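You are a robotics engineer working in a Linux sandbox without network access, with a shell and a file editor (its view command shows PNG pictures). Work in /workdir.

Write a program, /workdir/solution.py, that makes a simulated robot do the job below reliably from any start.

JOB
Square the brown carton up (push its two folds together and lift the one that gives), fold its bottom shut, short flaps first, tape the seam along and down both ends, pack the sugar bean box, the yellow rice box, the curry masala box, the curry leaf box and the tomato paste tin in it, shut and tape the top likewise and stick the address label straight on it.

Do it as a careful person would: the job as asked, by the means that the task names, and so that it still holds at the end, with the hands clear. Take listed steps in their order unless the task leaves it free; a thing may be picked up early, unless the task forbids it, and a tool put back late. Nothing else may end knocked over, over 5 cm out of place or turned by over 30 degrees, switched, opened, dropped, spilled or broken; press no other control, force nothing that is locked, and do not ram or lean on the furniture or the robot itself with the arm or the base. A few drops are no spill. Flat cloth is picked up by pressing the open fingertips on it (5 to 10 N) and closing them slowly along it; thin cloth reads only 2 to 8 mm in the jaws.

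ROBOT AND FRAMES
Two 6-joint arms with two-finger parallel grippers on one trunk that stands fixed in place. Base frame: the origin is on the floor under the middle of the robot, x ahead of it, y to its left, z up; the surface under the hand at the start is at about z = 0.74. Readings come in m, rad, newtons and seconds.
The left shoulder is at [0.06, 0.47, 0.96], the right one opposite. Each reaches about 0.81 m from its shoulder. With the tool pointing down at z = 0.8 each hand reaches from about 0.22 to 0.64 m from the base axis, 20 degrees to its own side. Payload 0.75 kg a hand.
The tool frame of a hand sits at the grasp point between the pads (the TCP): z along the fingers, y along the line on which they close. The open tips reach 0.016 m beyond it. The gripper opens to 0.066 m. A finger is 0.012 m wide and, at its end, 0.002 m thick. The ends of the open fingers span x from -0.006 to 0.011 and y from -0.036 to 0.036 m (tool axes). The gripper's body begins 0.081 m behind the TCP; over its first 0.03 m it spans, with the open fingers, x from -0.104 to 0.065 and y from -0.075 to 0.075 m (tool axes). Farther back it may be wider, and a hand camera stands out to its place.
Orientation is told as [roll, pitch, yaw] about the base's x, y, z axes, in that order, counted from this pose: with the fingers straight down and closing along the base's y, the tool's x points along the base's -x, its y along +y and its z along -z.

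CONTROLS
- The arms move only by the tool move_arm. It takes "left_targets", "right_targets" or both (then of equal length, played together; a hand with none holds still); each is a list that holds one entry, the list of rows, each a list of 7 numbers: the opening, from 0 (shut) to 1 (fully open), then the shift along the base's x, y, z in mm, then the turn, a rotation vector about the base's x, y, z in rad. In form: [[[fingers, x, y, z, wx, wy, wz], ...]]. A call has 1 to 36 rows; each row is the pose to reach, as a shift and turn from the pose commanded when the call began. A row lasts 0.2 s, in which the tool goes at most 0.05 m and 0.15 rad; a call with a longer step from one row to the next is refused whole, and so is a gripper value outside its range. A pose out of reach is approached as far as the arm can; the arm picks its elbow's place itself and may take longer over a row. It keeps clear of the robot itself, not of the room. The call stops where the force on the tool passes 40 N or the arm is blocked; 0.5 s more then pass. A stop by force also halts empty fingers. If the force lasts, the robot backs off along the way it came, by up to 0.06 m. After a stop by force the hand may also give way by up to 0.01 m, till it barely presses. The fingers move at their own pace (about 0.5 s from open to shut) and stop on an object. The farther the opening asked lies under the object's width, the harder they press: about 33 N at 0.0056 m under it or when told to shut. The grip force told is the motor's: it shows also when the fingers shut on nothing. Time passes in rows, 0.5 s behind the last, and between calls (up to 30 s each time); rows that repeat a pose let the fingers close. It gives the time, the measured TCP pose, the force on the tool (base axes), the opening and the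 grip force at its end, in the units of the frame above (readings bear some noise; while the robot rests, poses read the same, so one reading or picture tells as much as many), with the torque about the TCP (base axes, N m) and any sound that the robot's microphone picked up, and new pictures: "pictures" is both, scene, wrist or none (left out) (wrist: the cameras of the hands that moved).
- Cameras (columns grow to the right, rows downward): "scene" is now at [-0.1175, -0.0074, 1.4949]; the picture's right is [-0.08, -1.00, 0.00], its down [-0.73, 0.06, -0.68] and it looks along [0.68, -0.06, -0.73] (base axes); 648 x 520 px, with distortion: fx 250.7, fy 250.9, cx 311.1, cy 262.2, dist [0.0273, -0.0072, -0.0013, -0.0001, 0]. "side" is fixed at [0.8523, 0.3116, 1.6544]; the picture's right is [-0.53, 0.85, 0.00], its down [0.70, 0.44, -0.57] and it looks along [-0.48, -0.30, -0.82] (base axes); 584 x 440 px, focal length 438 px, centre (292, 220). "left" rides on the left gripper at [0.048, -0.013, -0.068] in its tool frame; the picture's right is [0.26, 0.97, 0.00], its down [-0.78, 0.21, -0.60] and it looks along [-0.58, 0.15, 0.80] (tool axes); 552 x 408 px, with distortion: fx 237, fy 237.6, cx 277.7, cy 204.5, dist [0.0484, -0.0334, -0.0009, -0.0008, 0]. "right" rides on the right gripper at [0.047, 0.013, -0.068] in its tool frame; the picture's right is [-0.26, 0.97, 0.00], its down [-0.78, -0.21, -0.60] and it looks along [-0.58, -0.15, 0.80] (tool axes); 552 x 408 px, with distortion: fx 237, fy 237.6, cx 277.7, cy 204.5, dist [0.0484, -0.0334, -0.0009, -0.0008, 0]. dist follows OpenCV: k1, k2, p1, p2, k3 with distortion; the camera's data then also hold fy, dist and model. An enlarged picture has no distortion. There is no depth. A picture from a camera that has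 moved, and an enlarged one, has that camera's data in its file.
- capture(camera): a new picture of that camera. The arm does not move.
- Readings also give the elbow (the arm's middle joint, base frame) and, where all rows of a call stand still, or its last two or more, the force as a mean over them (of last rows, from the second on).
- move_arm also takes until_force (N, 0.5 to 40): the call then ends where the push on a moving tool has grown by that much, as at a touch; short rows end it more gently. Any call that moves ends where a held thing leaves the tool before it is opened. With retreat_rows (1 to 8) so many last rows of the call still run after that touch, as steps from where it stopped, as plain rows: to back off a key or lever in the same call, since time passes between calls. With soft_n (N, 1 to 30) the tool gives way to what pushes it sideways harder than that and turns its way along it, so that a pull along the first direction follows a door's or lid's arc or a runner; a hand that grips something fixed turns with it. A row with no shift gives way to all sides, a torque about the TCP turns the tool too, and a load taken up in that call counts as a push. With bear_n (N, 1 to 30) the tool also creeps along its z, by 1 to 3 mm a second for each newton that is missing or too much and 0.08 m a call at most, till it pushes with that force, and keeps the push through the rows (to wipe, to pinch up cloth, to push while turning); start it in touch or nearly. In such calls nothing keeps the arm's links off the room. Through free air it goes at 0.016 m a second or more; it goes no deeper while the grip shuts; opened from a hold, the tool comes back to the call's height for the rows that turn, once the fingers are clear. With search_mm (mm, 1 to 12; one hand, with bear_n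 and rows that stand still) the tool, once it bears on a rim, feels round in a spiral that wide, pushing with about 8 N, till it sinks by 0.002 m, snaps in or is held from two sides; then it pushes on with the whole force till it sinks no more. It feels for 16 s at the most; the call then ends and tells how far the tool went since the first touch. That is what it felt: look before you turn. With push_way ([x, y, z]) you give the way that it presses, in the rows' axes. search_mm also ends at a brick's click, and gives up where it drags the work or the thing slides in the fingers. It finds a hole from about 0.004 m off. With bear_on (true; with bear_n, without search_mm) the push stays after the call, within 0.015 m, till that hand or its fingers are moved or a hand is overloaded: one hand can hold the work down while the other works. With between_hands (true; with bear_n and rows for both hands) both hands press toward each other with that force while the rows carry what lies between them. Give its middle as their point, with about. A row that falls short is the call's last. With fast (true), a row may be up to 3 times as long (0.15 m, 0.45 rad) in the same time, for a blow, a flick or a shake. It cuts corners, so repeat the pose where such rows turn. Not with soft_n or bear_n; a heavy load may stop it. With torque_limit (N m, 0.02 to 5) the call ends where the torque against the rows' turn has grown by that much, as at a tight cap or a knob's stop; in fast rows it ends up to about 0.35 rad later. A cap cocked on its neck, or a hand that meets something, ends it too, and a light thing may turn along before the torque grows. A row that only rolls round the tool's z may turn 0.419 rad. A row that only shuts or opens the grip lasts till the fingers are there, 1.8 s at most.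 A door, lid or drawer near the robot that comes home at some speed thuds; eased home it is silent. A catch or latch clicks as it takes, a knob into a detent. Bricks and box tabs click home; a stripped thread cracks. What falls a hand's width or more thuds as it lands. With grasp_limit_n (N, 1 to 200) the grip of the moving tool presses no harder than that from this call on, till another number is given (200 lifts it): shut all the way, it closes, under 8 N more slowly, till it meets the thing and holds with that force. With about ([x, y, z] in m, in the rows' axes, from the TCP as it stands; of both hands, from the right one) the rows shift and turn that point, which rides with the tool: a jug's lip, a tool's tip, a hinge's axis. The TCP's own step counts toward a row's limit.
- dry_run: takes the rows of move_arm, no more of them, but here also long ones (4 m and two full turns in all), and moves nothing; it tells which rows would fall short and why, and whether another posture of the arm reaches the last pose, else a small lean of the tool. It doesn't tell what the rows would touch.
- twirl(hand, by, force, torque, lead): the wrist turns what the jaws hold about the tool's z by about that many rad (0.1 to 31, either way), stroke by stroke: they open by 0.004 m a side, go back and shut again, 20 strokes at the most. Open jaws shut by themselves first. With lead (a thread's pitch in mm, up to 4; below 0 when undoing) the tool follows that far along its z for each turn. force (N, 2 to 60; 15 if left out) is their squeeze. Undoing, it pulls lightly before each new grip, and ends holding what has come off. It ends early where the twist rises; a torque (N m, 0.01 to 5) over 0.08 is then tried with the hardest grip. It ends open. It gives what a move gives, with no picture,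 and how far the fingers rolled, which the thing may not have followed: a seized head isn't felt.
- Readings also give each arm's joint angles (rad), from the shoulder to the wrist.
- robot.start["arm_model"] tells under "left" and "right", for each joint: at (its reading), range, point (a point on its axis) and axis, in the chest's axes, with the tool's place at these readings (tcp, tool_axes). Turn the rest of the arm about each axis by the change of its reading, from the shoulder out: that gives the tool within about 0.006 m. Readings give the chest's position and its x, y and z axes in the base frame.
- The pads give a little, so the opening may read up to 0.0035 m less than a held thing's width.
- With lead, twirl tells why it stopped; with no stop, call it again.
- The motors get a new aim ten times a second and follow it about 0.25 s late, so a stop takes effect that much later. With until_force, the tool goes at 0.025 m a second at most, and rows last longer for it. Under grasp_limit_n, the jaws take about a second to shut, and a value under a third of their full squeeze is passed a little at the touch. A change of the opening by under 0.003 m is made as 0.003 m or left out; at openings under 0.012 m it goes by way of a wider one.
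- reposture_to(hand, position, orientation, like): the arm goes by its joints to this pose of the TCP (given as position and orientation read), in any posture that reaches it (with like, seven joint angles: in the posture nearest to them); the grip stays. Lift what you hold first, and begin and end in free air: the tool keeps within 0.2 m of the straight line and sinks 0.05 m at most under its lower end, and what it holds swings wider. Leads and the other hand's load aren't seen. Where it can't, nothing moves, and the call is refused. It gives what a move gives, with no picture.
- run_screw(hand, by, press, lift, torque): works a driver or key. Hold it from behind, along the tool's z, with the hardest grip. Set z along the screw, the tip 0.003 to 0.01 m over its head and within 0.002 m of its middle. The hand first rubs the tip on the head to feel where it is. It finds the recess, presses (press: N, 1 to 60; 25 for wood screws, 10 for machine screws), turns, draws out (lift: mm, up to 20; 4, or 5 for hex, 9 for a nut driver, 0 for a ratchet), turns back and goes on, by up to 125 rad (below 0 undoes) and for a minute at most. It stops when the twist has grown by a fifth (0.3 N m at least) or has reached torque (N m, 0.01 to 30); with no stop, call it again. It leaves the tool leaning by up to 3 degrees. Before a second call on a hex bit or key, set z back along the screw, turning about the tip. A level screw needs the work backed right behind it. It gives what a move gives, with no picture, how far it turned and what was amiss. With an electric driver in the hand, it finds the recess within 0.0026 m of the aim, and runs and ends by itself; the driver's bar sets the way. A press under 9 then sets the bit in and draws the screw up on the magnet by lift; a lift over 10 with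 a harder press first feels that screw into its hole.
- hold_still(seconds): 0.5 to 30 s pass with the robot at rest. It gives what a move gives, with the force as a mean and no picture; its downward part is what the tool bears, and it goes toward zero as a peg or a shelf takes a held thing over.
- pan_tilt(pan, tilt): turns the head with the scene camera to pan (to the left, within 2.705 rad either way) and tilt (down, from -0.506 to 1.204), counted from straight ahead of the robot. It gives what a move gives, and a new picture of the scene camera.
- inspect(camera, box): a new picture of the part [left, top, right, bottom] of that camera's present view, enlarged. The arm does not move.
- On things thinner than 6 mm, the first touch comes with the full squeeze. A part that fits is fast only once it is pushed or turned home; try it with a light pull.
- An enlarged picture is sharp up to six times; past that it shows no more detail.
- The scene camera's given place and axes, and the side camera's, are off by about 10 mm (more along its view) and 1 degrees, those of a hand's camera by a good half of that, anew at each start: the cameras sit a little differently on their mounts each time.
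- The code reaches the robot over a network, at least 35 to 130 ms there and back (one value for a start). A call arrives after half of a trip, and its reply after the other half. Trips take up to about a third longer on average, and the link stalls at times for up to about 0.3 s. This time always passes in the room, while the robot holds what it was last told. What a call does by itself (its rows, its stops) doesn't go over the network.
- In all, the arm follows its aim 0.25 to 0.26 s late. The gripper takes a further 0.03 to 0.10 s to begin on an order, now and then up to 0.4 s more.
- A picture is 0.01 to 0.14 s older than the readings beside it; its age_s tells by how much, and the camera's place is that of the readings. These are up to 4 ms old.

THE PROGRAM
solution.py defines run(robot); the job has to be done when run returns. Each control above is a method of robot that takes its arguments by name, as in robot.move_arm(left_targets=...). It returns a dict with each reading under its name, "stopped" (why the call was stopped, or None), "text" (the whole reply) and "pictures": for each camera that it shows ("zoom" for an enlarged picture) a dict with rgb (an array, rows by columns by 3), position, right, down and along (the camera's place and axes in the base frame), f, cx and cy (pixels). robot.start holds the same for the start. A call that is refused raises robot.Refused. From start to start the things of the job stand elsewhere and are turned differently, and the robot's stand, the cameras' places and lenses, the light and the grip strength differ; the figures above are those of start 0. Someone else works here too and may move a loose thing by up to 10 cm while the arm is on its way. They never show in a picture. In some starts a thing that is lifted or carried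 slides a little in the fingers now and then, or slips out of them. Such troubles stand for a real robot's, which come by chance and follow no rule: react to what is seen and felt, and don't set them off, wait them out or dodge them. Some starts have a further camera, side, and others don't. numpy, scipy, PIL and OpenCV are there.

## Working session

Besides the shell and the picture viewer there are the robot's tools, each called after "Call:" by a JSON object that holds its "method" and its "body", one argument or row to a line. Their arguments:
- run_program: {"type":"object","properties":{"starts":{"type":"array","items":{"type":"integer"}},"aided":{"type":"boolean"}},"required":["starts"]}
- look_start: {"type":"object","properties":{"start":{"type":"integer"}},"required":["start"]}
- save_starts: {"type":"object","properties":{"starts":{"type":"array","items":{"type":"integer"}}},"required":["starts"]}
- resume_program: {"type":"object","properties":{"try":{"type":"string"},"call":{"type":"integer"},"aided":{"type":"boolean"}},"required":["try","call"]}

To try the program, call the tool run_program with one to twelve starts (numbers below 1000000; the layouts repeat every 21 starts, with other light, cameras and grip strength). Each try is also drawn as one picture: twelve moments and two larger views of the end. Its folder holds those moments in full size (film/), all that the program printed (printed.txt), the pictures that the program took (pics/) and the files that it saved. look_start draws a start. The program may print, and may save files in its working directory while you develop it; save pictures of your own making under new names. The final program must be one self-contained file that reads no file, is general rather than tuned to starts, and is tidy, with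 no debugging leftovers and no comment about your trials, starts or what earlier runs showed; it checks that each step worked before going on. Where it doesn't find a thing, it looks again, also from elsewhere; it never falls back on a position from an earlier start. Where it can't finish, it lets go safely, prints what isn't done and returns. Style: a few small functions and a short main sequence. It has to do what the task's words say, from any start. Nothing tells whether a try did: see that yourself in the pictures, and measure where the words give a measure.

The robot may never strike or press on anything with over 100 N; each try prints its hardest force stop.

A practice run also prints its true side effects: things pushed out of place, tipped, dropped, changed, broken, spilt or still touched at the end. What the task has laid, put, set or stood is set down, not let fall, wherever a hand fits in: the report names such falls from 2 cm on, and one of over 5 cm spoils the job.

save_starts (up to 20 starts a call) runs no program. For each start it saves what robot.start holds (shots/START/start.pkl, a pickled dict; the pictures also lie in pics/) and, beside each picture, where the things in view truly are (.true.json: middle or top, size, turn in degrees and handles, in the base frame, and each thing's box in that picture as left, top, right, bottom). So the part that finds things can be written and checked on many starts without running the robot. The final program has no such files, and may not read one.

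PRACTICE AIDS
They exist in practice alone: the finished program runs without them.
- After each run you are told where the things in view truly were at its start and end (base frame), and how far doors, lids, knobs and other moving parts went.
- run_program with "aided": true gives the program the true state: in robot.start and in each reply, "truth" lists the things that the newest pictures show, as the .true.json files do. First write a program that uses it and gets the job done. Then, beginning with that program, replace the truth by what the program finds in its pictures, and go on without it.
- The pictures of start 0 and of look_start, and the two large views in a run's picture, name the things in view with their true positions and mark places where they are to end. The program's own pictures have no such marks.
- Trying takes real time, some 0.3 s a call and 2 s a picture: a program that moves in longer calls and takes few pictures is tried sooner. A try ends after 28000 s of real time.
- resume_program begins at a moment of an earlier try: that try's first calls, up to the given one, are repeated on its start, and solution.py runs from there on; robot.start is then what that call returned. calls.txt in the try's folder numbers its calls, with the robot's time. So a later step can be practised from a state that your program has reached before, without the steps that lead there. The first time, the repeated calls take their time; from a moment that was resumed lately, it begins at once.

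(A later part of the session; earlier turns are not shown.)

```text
truly, at the start (base frame, m): sugar bean box middle [0.371, 0.172, 0.761], turned 0.0 degrees; brown carton inside top [0.455, -0.044, 0.828], turned -83.0 degrees; yellow rice box middle [0.377, 0.255, 0.761], turned 5.0 degrees; curry masala box middle [0.526, 0.137, 0.755], turned 1.0 degrees; curry leaf box middle [0.51, 0.327, 0.754], turned 44.0 degrees; tomato paste tin middle [0.352, -0.362, 0.759], turned -66.0 degrees; address label middle [0.7, 0.152, 0.815], turned -80.0 degrees; brown carton left bottom flap middle [0.406, -0.015, 0.749], turned to 0.0 degrees (shut 90.0, open 0.0); brown carton front bottom flap middle [0.406, -0.05, 0.742], turned to 0.0 degrees (shut 90.0, open 0.0); brown carton back bottom flap middle [0.427, -0.219, 0.752], turned to 0.0 degrees (shut 90.0, open 0.0); brown carton left wall middle [0.495, -0.004, 0.749], turned to 2.0 degrees (shut 90.0, open 0.0); brown carton right bottom flap middle [0.435, -0.253, 0.745], turned to -0.0 degrees (shut 90.0, open 0.0); brown carton back wall middle [0.52, -0.208, 0.752], turned to 178.0 degrees (shut 90.0, open 0.0); brown carton left top flap middle [0.585, 0.007, 0.749], turned to 0.0 degrees (shut 90.0, open 0.0); brown carton right wall middle [0.524, -0.243, 0.745], turned to 2.0 degrees (shut 90.0, open 0.0); brown carton front top flap middle [0.593, -0.028, 0.742], turned to 0.0 degrees (shut 90.0, open 0.0)
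truly, at the end (base frame, m): brown carton middle [0.339, -0.082, 0.876], turned 2.0 degrees; sugar bean box middle [0.371, 0.172, 0.761], turned 0.0 degrees; brown carton inside top [0.336, 0.005, 0.921], turned 2.0 degrees; yellow rice box middle [0.377, 0.255, 0.761], turned 5.0 degrees; curry masala box middle [0.402, 0.377, 0.755], turned 1.0 degrees; curry leaf box middle [0.51, 0.327, 0.754], turned 44.0 degrees; tomato paste tin middle [0.352, -0.362, 0.759], turned -66.0 degrees; address label middle [0.7, 0.152, 0.815], turned -80.0 degrees; brown carton front bottom flap middle [0.339, -0.082, 0.97], turned to 0.1 degrees (shut 90.0, open 0.0); brown carton back bottom flap middle [0.401, 0.08, 0.97], turned to 0.1 degrees (shut 90.0, open 0.0); brown carton back wall middle [0.401, 0.08, 0.876], turned to 113.3 degrees (shut 90.0, open 0.0); red tape gun middle [0.579, -0.408, 0.769], turned 12.0 degrees; brown carton front top flap middle [0.339, -0.081, 0.783], turned to 1.6 degrees (shut 90.0, open 0.0); brown carton left bottom flap middle [0.249, -0.004, 0.966], turned to 0.2 degrees (shut 90.0, open 0.0); brown carton back top flap middle [0.401, 0.08, 0.783], turned to -0.6 degrees (shut 90.0, open 0.0); brown carton right bottom flap middle [0.493, 0.001, 0.966], turned to -1.4 degrees (shut 90.0, open 0.0)
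truly, parts that move: brown carton left bottom flap turns from 90 (shut) to 0 (open) degrees: 0 at the start, 0 to 0.8 on the way, 0.2 at the end; brown carton front bottom flap turns from 90 (shut) to 0 (open) degrees: 0 at the start, 0 to 0.1 on the way, 0.1 at the end; brown carton back bottom flap turns from 90 (shut) to 0 (open) degrees: 0 at the start, 0 to 0.1 on the way, 0.1 at the end; brown carton left wall turns from 90 (shut) to 0 (open) degrees: 2 at the start, 2 to 93.2 on the way, 66.7 at the end; brown carton right bottom flap turns from 90 (shut) to 0 (open) degrees: -0 at the start, -1.9 to 0.8 on the way, -1.4 at the end; brown carton back wall turns from 90 (shut) to 0 (open) degrees: 178 at the start, 45 to 178 on the way, 113.3 at the end; brown carton left top flap turns from 90 (shut) to 0 (open) degrees: 0 at the start, 0 to 1 on the way, 0.4 at the end; brown carton right wall turns from 90 (shut) to 0 (open) degrees: 2 at the start, 2 to 135 on the way, 66.7 at the end
FAILED folding the short bottom flaps the carton in the expected shape was not found

start 37: the program ran to its end; ended at 690 s after 393 calls; force stops 0; side effects: none; picture: runs/080_start37/film.png
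truly, at the start (base frame, m): brown carton middle [0.426, 0.072, 0.742], turned -91.0 degrees; sugar bean box middle [0.374, 0.28, 0.761], turned -72.0 degrees; brown carton inside top [0.381, 0.072, 0.828], turned -91.0 degrees; yellow rice box middle [0.278, 0.45, 0.761], turned 132.0 degrees; curry masala box middle [0.662, 0.176, 0.755], turned 43.0 degrees; curry leaf box middle [0.512, 0.318, 0.754], turned 59.0 degrees; tomato paste tin middle [0.231, -0.126, 0.759], turned 149.0 degrees; address label middle [0.618, 0.316, 0.815], turned -78.0 degrees; brown carton back bottom flap middle [0.33, -0.097, 0.752], turned to 0.0 degrees (shut 90.0, open 0.0); brown carton left bottom flap middle [0.336, 0.108, 0.749], turned to 0.0 degrees (shut 90.0, open 0.0); brown carton left wall middle [0.426, 0.107, 0.749], turned to 2.0 degrees (shut 90.0, open 0.0); brown carton right bottom flap middle [0.333, -0.132, 0.745], turned to -0.0 degrees (shut 90.0, open 0.0); brown carton front bottom flap middle [0.332, 0.073, 0.742], turned to 0.0 degrees (shut 90.0, open 0.0); brown carton back wall middle [0.424, -0.098, 0.752], turned to 178.0 degrees (shut 90.0, open 0.0); brown carton right wall middle [0.423, -0.134, 0.745], turned to 2.0 degrees (shut 90.0, open 0.0); brown carton left top flap middle [0.516, 0.106, 0.749], turned to 0.0 degrees (shut 90.0, open 0.0)
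truly, at the end (base frame, m): brown carton middle [0.423, 0.066, 0.742], turned -100.0 degrees; sugar bean box middle [0.397, 0.355, 0.761], turned -73.0 degrees; brown carton inside top [0.379, 0.074, 0.828], turned -100.0 degrees; yellow rice box middle [0.278, 0.45, 0.761], turned 132.0 degrees; curry masala box middle [0.662, 0.176, 0.755], turned 43.0 degrees; curry leaf box middle [0.512, 0.318, 0.754], turned 59.0 degrees; tomato paste tin middle [0.458, 0.439, 0.759], turned 148.0 degrees; address label middle [0.618, 0.316, 0.815], turned -78.0 degrees; red tape gun middle [0.39, -0.342, 0.769], turned 7.0 degrees; brown carton right wall middle [0.387, -0.136, 0.745], turned to 2.0 degrees (shut 90.0, open 0.0); brown carton left bottom flap middle [0.341, 0.117, 0.749], turned to 0.0 degrees (shut 90.0, open 0.0); brown carton right bottom flap middle [0.299, -0.12, 0.745], turned to 0.0 degrees (shut 90.0, open 0.0); brown carton right top flap middle [0.476, -0.151, 0.745], turned to 0.0 degrees (shut 90.0, open 0.0); label feeder middle [0.643, 0.322, 0.777], turned -78.0 degrees; brown carton back wall middle [0.393, -0.101, 0.752], turned to 178.0 degrees (shut 90.0, open 0.0); brown carton back bottom flap middle [0.301, -0.084, 0.752], turned to 0.0 degrees (shut 90.0, open 0.0)
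truly, parts that move: brown carton back bottom flap turns from 90 (shut) to 0 (open) degrees: 0 at the start, 0 to 0 on the way, 0 at the end; brown carton left bottom flap turns from 90 (shut) to 0 (open) degrees: 0 at the start, 0 to 0 on the way, 0 at the end; brown carton left wall turns from 90 (shut) to 0 (open) degrees: 2 at the start, 2 to 2 on the way, 2 at the end; brown carton right bottom flap turns from 90 (shut) to 0 (open) degrees: -0 at the start, -0 to -0 on the way, 0 at the end; brown carton front bottom flap turns from 90 (shut) to 0 (open) degrees: 0 at the start, 0 to 0 on the way, -0 at the end; brown carton back wall turns from 90 (shut) to 0 (open) degrees: 178 at the start, 178 to 178 on the way, 178 at the end; brown carton right wall turns from 90 (shut) to 0 (open) degrees: 2 at the start, 2 to 2 on the way, 2 at the end; brown carton left top flap turns from 90 (shut) to 0 (open) degrees: 0 at the start, 0 to 0 on the way, 0 at the end
FAILED squaring the carton up the sugar bean box was not found

start 38: the program ran to its end; ended at 212 s after 136 calls; force stops 0; side effects: none; picture: runs/080_start38/film.png
truly, at the start (base frame, m): brown carton middle [0.344, 0.074, 0.742], turned -91.0 degrees; sugar bean box middle [0.3, 0.341, 0.761], turned -34.0 degrees; brown carton inside top [0.299, 0.075, 0.828], turned -91.0 degrees; yellow rice box middle [0.273, 0.48, 0.761], turned -105.0 degrees; curry masala box middle [0.382, 0.482, 0.755], turned -92.0 degrees; curry leaf box middle [0.431, 0.358, 0.754], turned 75.0 degrees; tomato paste tin middle [0.231, -0.248, 0.759], turned 164.0 degrees; address label middle [0.606, 0.322, 0.815], turned -69.0 degrees; brown carton front bottom flap middle [0.25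, 0.076, 0.742], turned to 0.0 degrees (shut 90.0, open 0.0); brown carton left bottom flap middle [0.255, 0.111, 0.749], turned to 0.0 degrees (shut 90.0, open 0.0); brown carton left wall middle [0.345, 0.109, 0.749], turned to 2.0 degrees (shut 90.0, open 0.0); brown carton back bottom flap middle [0.247, -0.094, 0.752], turned to 0.0 degrees (shut 90.0, open 0.0); brown carton back wall middle [0.34, -0.096, 0.752], turned to 178.0 degrees (shut 90.0, open 0.0); brown carton front top flap middle [0.438, 0.072, 0.742], turned to 0.0 degrees (shut 90.0, open 0.0); brown carton left top flap middle [0.435, 0.107, 0.749], turned to 0.0 degrees (shut 90.0, open 0.0); brown carton back top flap middle [0.434, -0.098, 0.752], turned to 0.0 degrees (shut 90.0, open 0.0)
truly, at the end (base frame, m): brown carton middle [0.349, 0.044, 0.742], turned -89.0 degrees; sugar bean box middle [0.3, 0.341, 0.761], turned -34.0 degrees; brown carton inside top [0.305, 0.043, 0.828], turned -89.0 degrees; yellow rice box middle [0.273, 0.48, 0.761], turned -105.0 degrees; curry masala box middle [0.382, 0.482, 0.755], turned -92.0 degrees; curry leaf box middle [0.431, 0.358, 0.754], turned 75.0 degrees; tomato paste tin middle [0.231, -0.248, 0.759], turned 164.0 degrees; address label middle [0.606, 0.322, 0.815], turned -69.0 degrees; brown carton left wall middle [0.347, 0.171, 0.828], turned to 93.1 degrees (shut 90.0, open 0.0); brown carton left bottom flap middle [0.257, 0.169, 0.828], turned to -0.0 degrees (shut 90.0, open 0.0); brown carton left top flap middle [0.437, 0.173, 0.828], turned to -0.0 degrees (shut 90.0, open 0.0); red tape gun middle [0.476, -0.277, 0.769], turned 15.0 degrees; brown carton back wall middle [0.349, 0.054, 0.915], turned to 86.9 degrees (shut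 90.0, open 0.0); brown carton back bottom flap middle [0.255, 0.052, 0.915], turned to 0.2 degrees (shut 90.0, open 0.0); brown carton back top flap middle [0.443, 0.056, 0.915], turned to 0.2 degrees (shut 90.0, open 0.0); brown carton right wall middle [0.352, -0.073, 0.829], turned to 93.1 degrees (shut 90.0, open 0.0)
truly, parts that move: brown carton front bottom flap turns from 90 (shut) to 0 (open) degrees: 0 at the start, 0 to 0 on the way, 0 at the end; brown carton left bottom flap turns from 90 (shut) to 0 (open) degrees: 0 at the start, 0 to 0 on the way, -0 at the end; brown carton left wall turns from 90 (shut) to 0 (open) degrees: 2 at the start, 2 to 135 on the way, 93.1 at the end; brown carton back bottom flap turns from 90 (shut) to 0 (open) degrees: 0 at the start, 0 to 0.2 on the way, 0.2 at the end; brown carton back wall turns from 90 (shut) to 0 (open) degrees: 178 at the start, 45 to 178 on the way, 86.9 at the end; brown carton front top flap turns from 90 (shut) to 0 (open) degrees: 0 at the start, 0 to 0 on the way, 0 at the end; brown carton left top flap turns from 90 (shut) to 0 (open) degrees: 0 at the start, 0 to 0 on the way, -0 at the end; brown carton back top flap turns from 90 (shut) to 0 (open) degrees: 0 at the start, 0 to 0.2 on the way, 0.2 at the end
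FAILED standing it up the left hand cannot reach [0.17 0.17 0.86]

start 39: the program ran to its end; ended at 637 s after 385 calls; force stops 2, the hardest at 40 N; side effects: pk carton back bottom is still touched; pk gun is still touched; pk carton is still touched; picture: runs/080_start39/film.png
truly, at the start (base frame, m): brown carton middle [0.44, 0.067, 0.742], turned -79.0 degrees; sugar bean box middle [0.268, 0.264, 0.761], turned -16.0 degrees; brown carton inside top [0.396, 0.059, 0.828], turned -79.0 degrees; yellow rice box middle [0.427, 0.407, 0.761], turned -84.0 degrees; curry masala box middle [0.433, 0.28, 0.755], turned -14.0 degrees; curry leaf box middle [0.323, 0.384, 0.754], turned 66.0 degrees; tomato paste tin middle [0.246, -0.311, 0.759], turned -86.0 degrees; address label middle [0.666, 0.172, 0.815], turned -82.0 degrees; brown carton front bottom flap middle [0.348, 0.049, 0.742], turned to 0.0 degrees (shut 90.0, open 0.0); brown carton left bottom flap middle [0.345, 0.084, 0.749], turned to 0.0 degrees (shut 90.0, open 0.0); brown carton back bottom flap middle [0.381, -0.118, 0.752], turned to 0.0 degrees (shut 90.0, open 0.0); brown carton left wall middle [0.433, 0.102, 0.749], turned to 2.0 degrees (shut 90.0, open 0.0); brown carton back wall middle [0.473, -0.099, 0.752], turned to 178.0 degrees (shut 90.0, open 0.0); brown carton front top flap middle [0.532, 0.086, 0.742], turned to 0.0 degrees (shut 90.0, open 0.0); brown carton left top flap middle [0.521, 0.12, 0.749], turned to 0.0 degrees (shut 90.0, open 0.0); brown carton back top flap middle [0.565, -0.081, 0.752], turned to 0.0 degrees (shut 90.0, open 0.0)
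truly, at the end (base frame, m): brown carton middle [0.327, -0.075, 0.876], turned 2.0 degrees; sugar bean box middle [0.557, 0.422, 0.761], turned -16.0 degrees; yellow rice box middle [0.426, 0.408, 0.761], turned -85.0 degrees; curry masala box middle [0.502, 0.36, 0.775], turned -14.0 degrees; curry leaf box middle [0.323, 0.384, 0.754], turned 66.0 degrees; tomato paste tin middle [0.246, -0.311, 0.759], turned -86.0 degrees; address label middle [0.666, 0.172, 0.815], turned -82.0 degrees; brown carton left bottom flap middle [0.247, 0.008, 0.923], turned to 90.9 degrees (shut 90.0, open 0.0); brown carton left wall middle [0.204, 0.007, 0.876], turned to 88.6 degrees (shut 90.0, open 0.0); red tape gun middle [0.525, -0.191, 0.767], turned -21.0 degrees; brown carton front bottom flap middle [0.326, -0.032, 0.927], turned to 90.2 degrees (shut 90.0, open 0.0); brown carton back bottom flap middle [0.326, 0.055, 0.927], turned to 90.3 degrees (shut 90.0, open 0.0); brown carton back wall middle [0.325, 0.098, 0.876], turned to 91.4 degrees (shut 90.0, open 0.0); brown carton left top flap middle [0.204, 0.007, 0.787], turned to -0.0 degrees (shut 90.0, open 0.0); brown carton right bottom flap middle [0.405, 0.015, 0.922], turned to 91.7 degrees (shut 90.0, open 0.0); brown carton front top flap middle [0.327, -0.074, 0.783], turned to 2.4 degrees (shut 90.0, open 0.0)
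truly, parts that move: brown carton front bottom flap turns from 90 (shut) to 0 (open) degrees: 0 at the start, -1.4 to 90.3 on the way, 90.2 at the end; brown carton left bottom flap turns from 90 (shut) to 0 (open) degrees: 0 at the start, -2.7 to 146.2 on the way, 90.9 at the end; brown carton back bottom flap turns from 90 (shut) to 0 (open) degrees: 0 at the start, -1.4 to 90.5 on the way, 90.3 at the end; brown carton left wall turns from 90 (shut) to 0 (open) degrees: 2 at the start, 2 to 135 on the way, 88.6 at the end; brown carton back wall turns from 90 (shut) to 0 (open) degrees: 178 at the start, 45 to 178 on the way, 91.4 at the end; brown carton front top flap turns from 90 (shut) to 0 (open) degrees: 0 at the start, 0 to 3.5 on the way, 2.4 at the end; brown carton left top flap turns from 90 (shut) to 0 (open) degrees: 0 at the start, 0 to 0 on the way, -0 at the end; brown carton back top flap turns from 90 (shut) to 0 (open) degrees: 0 at the start, -1.6 to 1.4 on the way, -0.6 at the end
FAILED shutting and taping the bottom stopped in row 4 (right hand): the force on the tool passed its limit at 40 N (the readings are from after the stop); the commanded pose is now the measured one

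start 40: the program ran to its end; ended at 321 s after 203 calls; force stops 1, the hardest at 40 N; side effects: none; picture: runs/080_start40/film.png
truly, at the start (base frame, m): brown carton middle [0.432, 0.092, 0.742], turned -94.0 degrees; sugar bean box middle [0.329, 0.267, 0.761], turned -9.0 degrees; brown carton inside top [0.387, 0.095, 0.828], turned -94.0 degrees; yellow rice box middle [0.358, 0.428, 0.761], turned -88.0 degrees; curry masala box middle [0.663, 0.2, 0.755], turned 85.0 degrees; curry leaf box middle [0.545, 0.343, 0.754], turned 129.0 degrees; tomato paste tin middle [0.309, -0.321, 0.759], turned -118.0 degrees; address label middle [0.646, 0.345, 0.815], turned -92.0 degrees; brown carton back bottom flap middle [0.326, -0.071, 0.752], turned to 0.0 degrees (shut 90.0, open 0.0); brown carton back wall middle [0.42, -0.077, 0.752], turned to 178.0 degrees (shut 90.0, open 0.0); brown carton front bottom flap middle [0.338, 0.098, 0.742], turned to 0.0 degrees (shut 90.0, open 0.0); brown carton left bottom flap middle [0.344, 0.133, 0.749], turned to 0.0 degrees (shut 90.0, open 0.0); brown carton left wall middle [0.434, 0.127, 0.749], turned to 2.0 degrees (shut 90.0, open 0.0); brown carton back top flap middle [0.514, -0.084, 0.752], turned to 0.0 degrees (shut 90.0, open 0.0); brown carton front top flap middle [0.525, 0.086, 0.742], turned to 0.0 degrees (shut 90.0, open 0.0); brown carton left top flap middle [0.524, 0.121, 0.749], turned to 0.0 degrees (shut 90.0, open 0.0)
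truly, at the end (base frame, m): brown carton middle [0.239, -0.188, 0.876], turned -62.0 degrees; sugar bean box middle [0.329, 0.269, 0.761], turned -8.0 degrees; yellow rice box middle [0.358, 0.428, 0.761], turned -88.0 degrees; curry masala box middle [0.663, 0.2, 0.755], turned 85.0 degrees; curry leaf box middle [0.545, 0.343, 0.754], turned 129.0 degrees; tomato paste tin middle [0.309, -0.321, 0.759], turned -118.0 degrees; address label middle [0.646, 0.345, 0.815], turned -92.0 degrees; brown carton right bottom flap middle [0.355, -0.219, 0.921], turned to 93.6 degrees (shut 90.0, open 0.0); brown carton right wall middle [0.374, -0.257, 0.876], turned to 88.5 degrees (shut 90.0, open 0.0); brown carton front bottom flap middle [0.267, -0.174, 0.957], turned to 46.7 degrees (shut 90.0, open 0.0); brown carton back bottom flap middle [0.364, -0.127, 0.953], turned to 52.6 degrees (shut 90.0, open 0.0); brown carton right top flap middle [0.373, -0.257, 0.787], turned to 1.4 degrees (shut 90.0, open 0.0); red tape gun middle [0.471, -0.412, 0.769], turned -6.0 degrees; brown carton back wall middle [0.395, -0.111, 0.876], turned to 91.5 degrees (shut 90.0, open 0.0); brown carton front top flap middle [0.24, -0.188, 0.783], turned to 1.2 degrees (shut 90.0, open 0.0); brown carton left bottom flap middle [0.279, -0.081, 0.924], turned to 88.3 degrees (shut 90.0, open 0.0)
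truly, parts that move: brown carton back bottom flap turns from 90 (shut) to 0 (open) degrees: 0 at the start, -1.4 to 90.4 on the way, 52.6 at the end; brown carton back wall turns from 90 (shut) to 0 (open) degrees: 178 at the start, 45 to 178 on the way, 91.5 at the end; brown carton front bottom flap turns from 90 (shut) to 0 (open) degrees: 0 at the start, -1.3 to 89.4 on the way, 46.7 at the end; brown carton left bottom flap turns from 90 (shut) to 0 (open) degrees: 0 at the start, -1.5 to 145.3 on the way, 88.3 at the end; brown carton left wall turns from 90 (shut) to 0 (open) degrees: 2 at the start, 2 to 135 on the way, 88.5 at the end; brown carton back top flap turns from 90 (shut) to 0 (open) degrees: 0 at the start, 0 to 1.4 on the way, 1 at the end; brown carton front top flap turns from 90 (shut) to 0 (open) degrees: 0 at the start, 0 to 2 on the way, 1.2 at the end; brown carton left top flap turns from 90 (shut) to 0 (open) degrees: 0 at the start, 0 to 0 on the way, -0 at the end
FAILED shutting and taping the bottom the left hand cannot reach [ 0.43 -0.09  1.01]
```

```bash
cd /workdir; for s in 30 36 37 39 40; do echo "== $s"; grep -E "TROUBLE|FAILED|^pitch|^room|28:.* l p|^see (tube|upturned)|stood" runs/080_start$s/log.txt | cut -c1-135 | head -15; done; grep -h "^pitch\|see tube" runs/080_start{25,27,31,38}/log.txt | uniq | cut -c1-60 | awk 'NR%4==1||NR%4==3' | head -8
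```

```text
== 30
room [ 0.4897 -0.0704 -1.6873] [-0.04    0.06   -0.0873] ['sugar bean box']
[124] 28: 0.0086 l p[0.49  0.225 0.756] dp[ 9 16  2] dR[ 1.1 -1.   0.9] f[ 9  9 -4] w0.0 q[0.4 0.7 1.5 0.4 0.8 1.5]
see tube [0.4773 0.0406] [-103.4] 0.97 
see tube [0.477  0.0399] [-103.4] 0.96 
pitch 20 0.22 0.19
[147] stood l p[0.374 0.099 1.002] dp[-1  2 12] dR[-0.5 -0.7  0. ] f[ 2 -3  4] w0.0025 q[0.8 0.7 0.8 0.3 1.9 0.8]
[147] stood r p[ 0.375 -0.146  0.991] dp[0 1 1] dR[ 0.4  0.2 -0. ] f[ 6  5 16] w0.0027 q[0.7 0.5 1.1 0.2 1.8 0.7]
see upturned [ 0.361  -0.0464] [158.7   0.9   1.6] 0.86 
see upturned [ 0.363  -0.0449] [158.6 101.8  -0.6] 0.83 
see upturned [ 0.3624 -0.0445] [158.5 100.6  -0.6] 0.84 
see upturned [ 0.3618 -0.0464] [158.6  98.2  56. ] 0.9 
[218] TROUBLE the right arm did not reach its posture tape_shut:1540 put_back:1428 sweep:364
see upturned [0.3122 0.0274] [179.9  86.9  14.9] 0.85 (0, 0, 0.07)
see upturned [0.3073 0.0276] [179.6  93.1  84. ] 0.97 
[310] TROUBLE stopped in row 14 (right hand): the arm was blocked; the commanded pose is now the measured one tape_shut:1535 finish_tap
== 36
room [ 0.5076 -0.1203 -1.4406] [ 0.      0.02   -0.0873] ['curry masala box']
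[123] 28: 0.0103 l p[0.492 0.13  0.756] dp[10 12  2] dR[ 0.8 -0.6  0.7] f[9 3 2] w0.0 q[0.6 0.8 1.3 0.4 0.8 2. ]
see tube [ 0.506  -0.0364] [-85.9] 0.94 
see tube [ 0.5061 -0.0362] [-85.8] 0.94 
pitch 26 0.12 0.23
[144] stood l p[0.381 0.097 0.994] dp[1 0 4] dR[-0.4 -0.4 -0.1] f[10 -9  8] w0.0022 q[0.7 0.8 0.6 0.3 2.  0.8]
[144] stood r p[ 0.381 -0.149  0.995] dp[ 1 -2  5] dR[ 0.1 -0.6 -0.4] f[3 1 3] w0.0026 q[0.7 0.6 1.  0.3 1.9 0.7]
see upturned [ 0.2936 -0.1275] [137.2  70.    4.4] 0.66 (-0.4, -0.07, -0.07)
see upturned [ 0.2972 -0.1188] [142.4  71.1   0. ] 0.66 (-0.4, -0.07, -0.07)
[155] TROUBLE the carton in the expected shape was not found fold_short:1245 see:986 seek:871
see upturned [ 0.297  -0.1191] [137.2  69.4   0. ] 0.66 (-0.4, -0.07, -0.07)
see upturned [ 0.2985 -0.1177] [143.1  71.1  -8.1] 0.66 (-0.4, -0.07, -0.07)
[160] TROUBLE the carton in the expected shape was not found fold_short:1245 see:986 seek:871
see upturned [ 0.2994 -0.0825] [140.7  70.  -11.8] 0.66 (-0.4, -0.07, -0.07)
see upturned [ 0.2953 -0.1256] [142.9  71.4 -14.1] 0.66 (-0.4, -0.07, -0.07)
== 37
room [ 0.4281 -0.0084 -1.5808] [-0.04    0.     -0.0873] ['tomato paste tin', 'sugar bean box']
[160] TROUBLE the flat carton did not get to its place attempt:1146 make_room:1078
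[216] TROUBLE the sugar bean box was not found attempt:1146 make_room:1066 look:1719 seek:1726 seek:871
[279] TROUBLE the tomato paste tin was not found attempt:1146 make_room:1066 look:1719 seek:1726 seek:871
[335] TROUBLE the sugar bean box was not found attempt:1146 make_room:1066 look:1719 seek:1726 seek:871
[391] TROUBLE the sugar bean box was not found attempt:1146 make_room:1066 look:1719 seek:1726 seek:871
[392] TROUBLE the sugar bean box was not found square_up:1151
FAILED squaring the carton up the sugar bean box was not found
== 39
room [ 0.4562 -0.0172 -1.3862] [-0.02    0.06   -0.1745] ['curry masala box', 'sugar bean box']
[142] 28: 0.0094 l p[0.428 0.266 0.756] dp[ 5 10  2] dR[ 0.6 -0.7  0.4] f[ 1 10  1] w0.0 q[0.4 0.6 1.9 0.6 0.6 1.5]
see tube [0.4457 0.0992] [-87.9] 0.94 
see tube [0.4457 0.099 ] [-87.9] 0.92 
pitch 20 0.23 0.2
[165] stood l p[0.375 0.098 1.003] dp[ 0  1 13] dR[-0.9 -0.8 -0.3] f[ 5 -5  1] w0.0023 q[0.8 0.7 0.8 0.3 1.9 0.8]
[165] stood r p[ 0.376 -0.147  0.99 ] dp[1 0 0] dR[-0.1 -0.2 -0.4] f[1 1 3] w0.0023 q[0.7 0.5 1.1 0.2 1.8 0.7]
see upturned [ 0.3617 -0.041 ] [158.7   0.7   1.1] 0.84 
see upturned [ 0.3605 -0.0384] [158.2  98.6  -1.4] 0.8 
see upturned [ 0.3608 -0.0383] [158.2  98.8  -1.2] 0.8 
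see upturned [ 0.3627 -0.0364] [157.7  91.8  51. ] 0.92 
[212] TROUBLE stopped in row 7 (right hand): the held thing left the tool; the commanded pose is now the measured one take:1402 sweep:3
[262] TROUBLE stopped in row 3 (right hand): the force on the tool passed its limit at 40 N (the readings are from after the tape_shut:
see upturned [0.3574 0.0109] [180.3  96.6  11.6] 0.8 (0, 0, 0.07)
see upturned [0.3243 0.0119] [180.6  90.9  53.2] 0.88 (0, -0.07, 0)
== 40
room [ 0.4272  0.0125 -1.6272] [0. 0. 0.] []
[96] 28: 0.0084 l p[0.426 0.249 0.755] dp[ 6 12  1] dR[ 0.9 -0.7  0.5] f[ 4 10  0] w0.0 q[0.4 0.6 1.9 0.5 0.6 1.5]
see tube [0.4351 0.0772] [-90.6] 0.95 
see tube [0.4351 0.077 ] [-90.5] 0.95 
pitch 26 0.1 0.2
[119] stood l p[0.38  0.097 0.998] dp[0 0 8] dR[-0.7 -0.5 -0.2] f[  9 -10   2] w0.0024 q[0.7 0.8 0.6 0.3 2.  0.8]
[119] stood r p[ 0.38  -0.148  0.996] dp[ 0 -1  6] dR[ 0.7 -0.7  0.3] f[1 3 2] w0.0027 q[0.7 0.6 1.  0.3 1.9 0.7]
see upturned [ 0.359  -0.0484] [162.   -1.4   1.1] 0.89 
see upturned [ 0.3607 -0.0473] [160.8 102.   -0.9] 0.9 
see upturned [ 0.3607 -0.0473] [160.8 101.7  -0.9] 0.9 
see upturned [ 0.3587 -0.0464] [160.8  93.   54.8] 0.87 
[194] TROUBLE the right arm did not reach its posture tape_shut:1540 put_back:1428 sweep:364
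see upturned [ 0.3205 -0.1474] [118.7  95.   53.8] 0.94 (-0.4, -0.07, -0.07)
[200] TROUBLE the left hand cannot reach [ 0.43 -0.09  1.01] tape_shut:1530 fold_long:1272 fold:1218 reach:386
see upturned [ 0.3202 -0.1467] [118.7  97.2  52.8] 0.94 
see tube [0.388  0.0191] [-77.7] 0.93 
pitch 8 -0.02 0.14
pitch 8 -0.02 0.13
pitch 8 -0.02 0.14
see tube [ 0.3783 -0.0744] [-82.5] 0.93 
see tube [ 0.3783 -0.0742] [-82.6] 0.91 
see tube [ 0.3782 -0.0742] [-82.5] 0.91 
see tube [0.3684 0.0079] [-88.8] 0.89 
```

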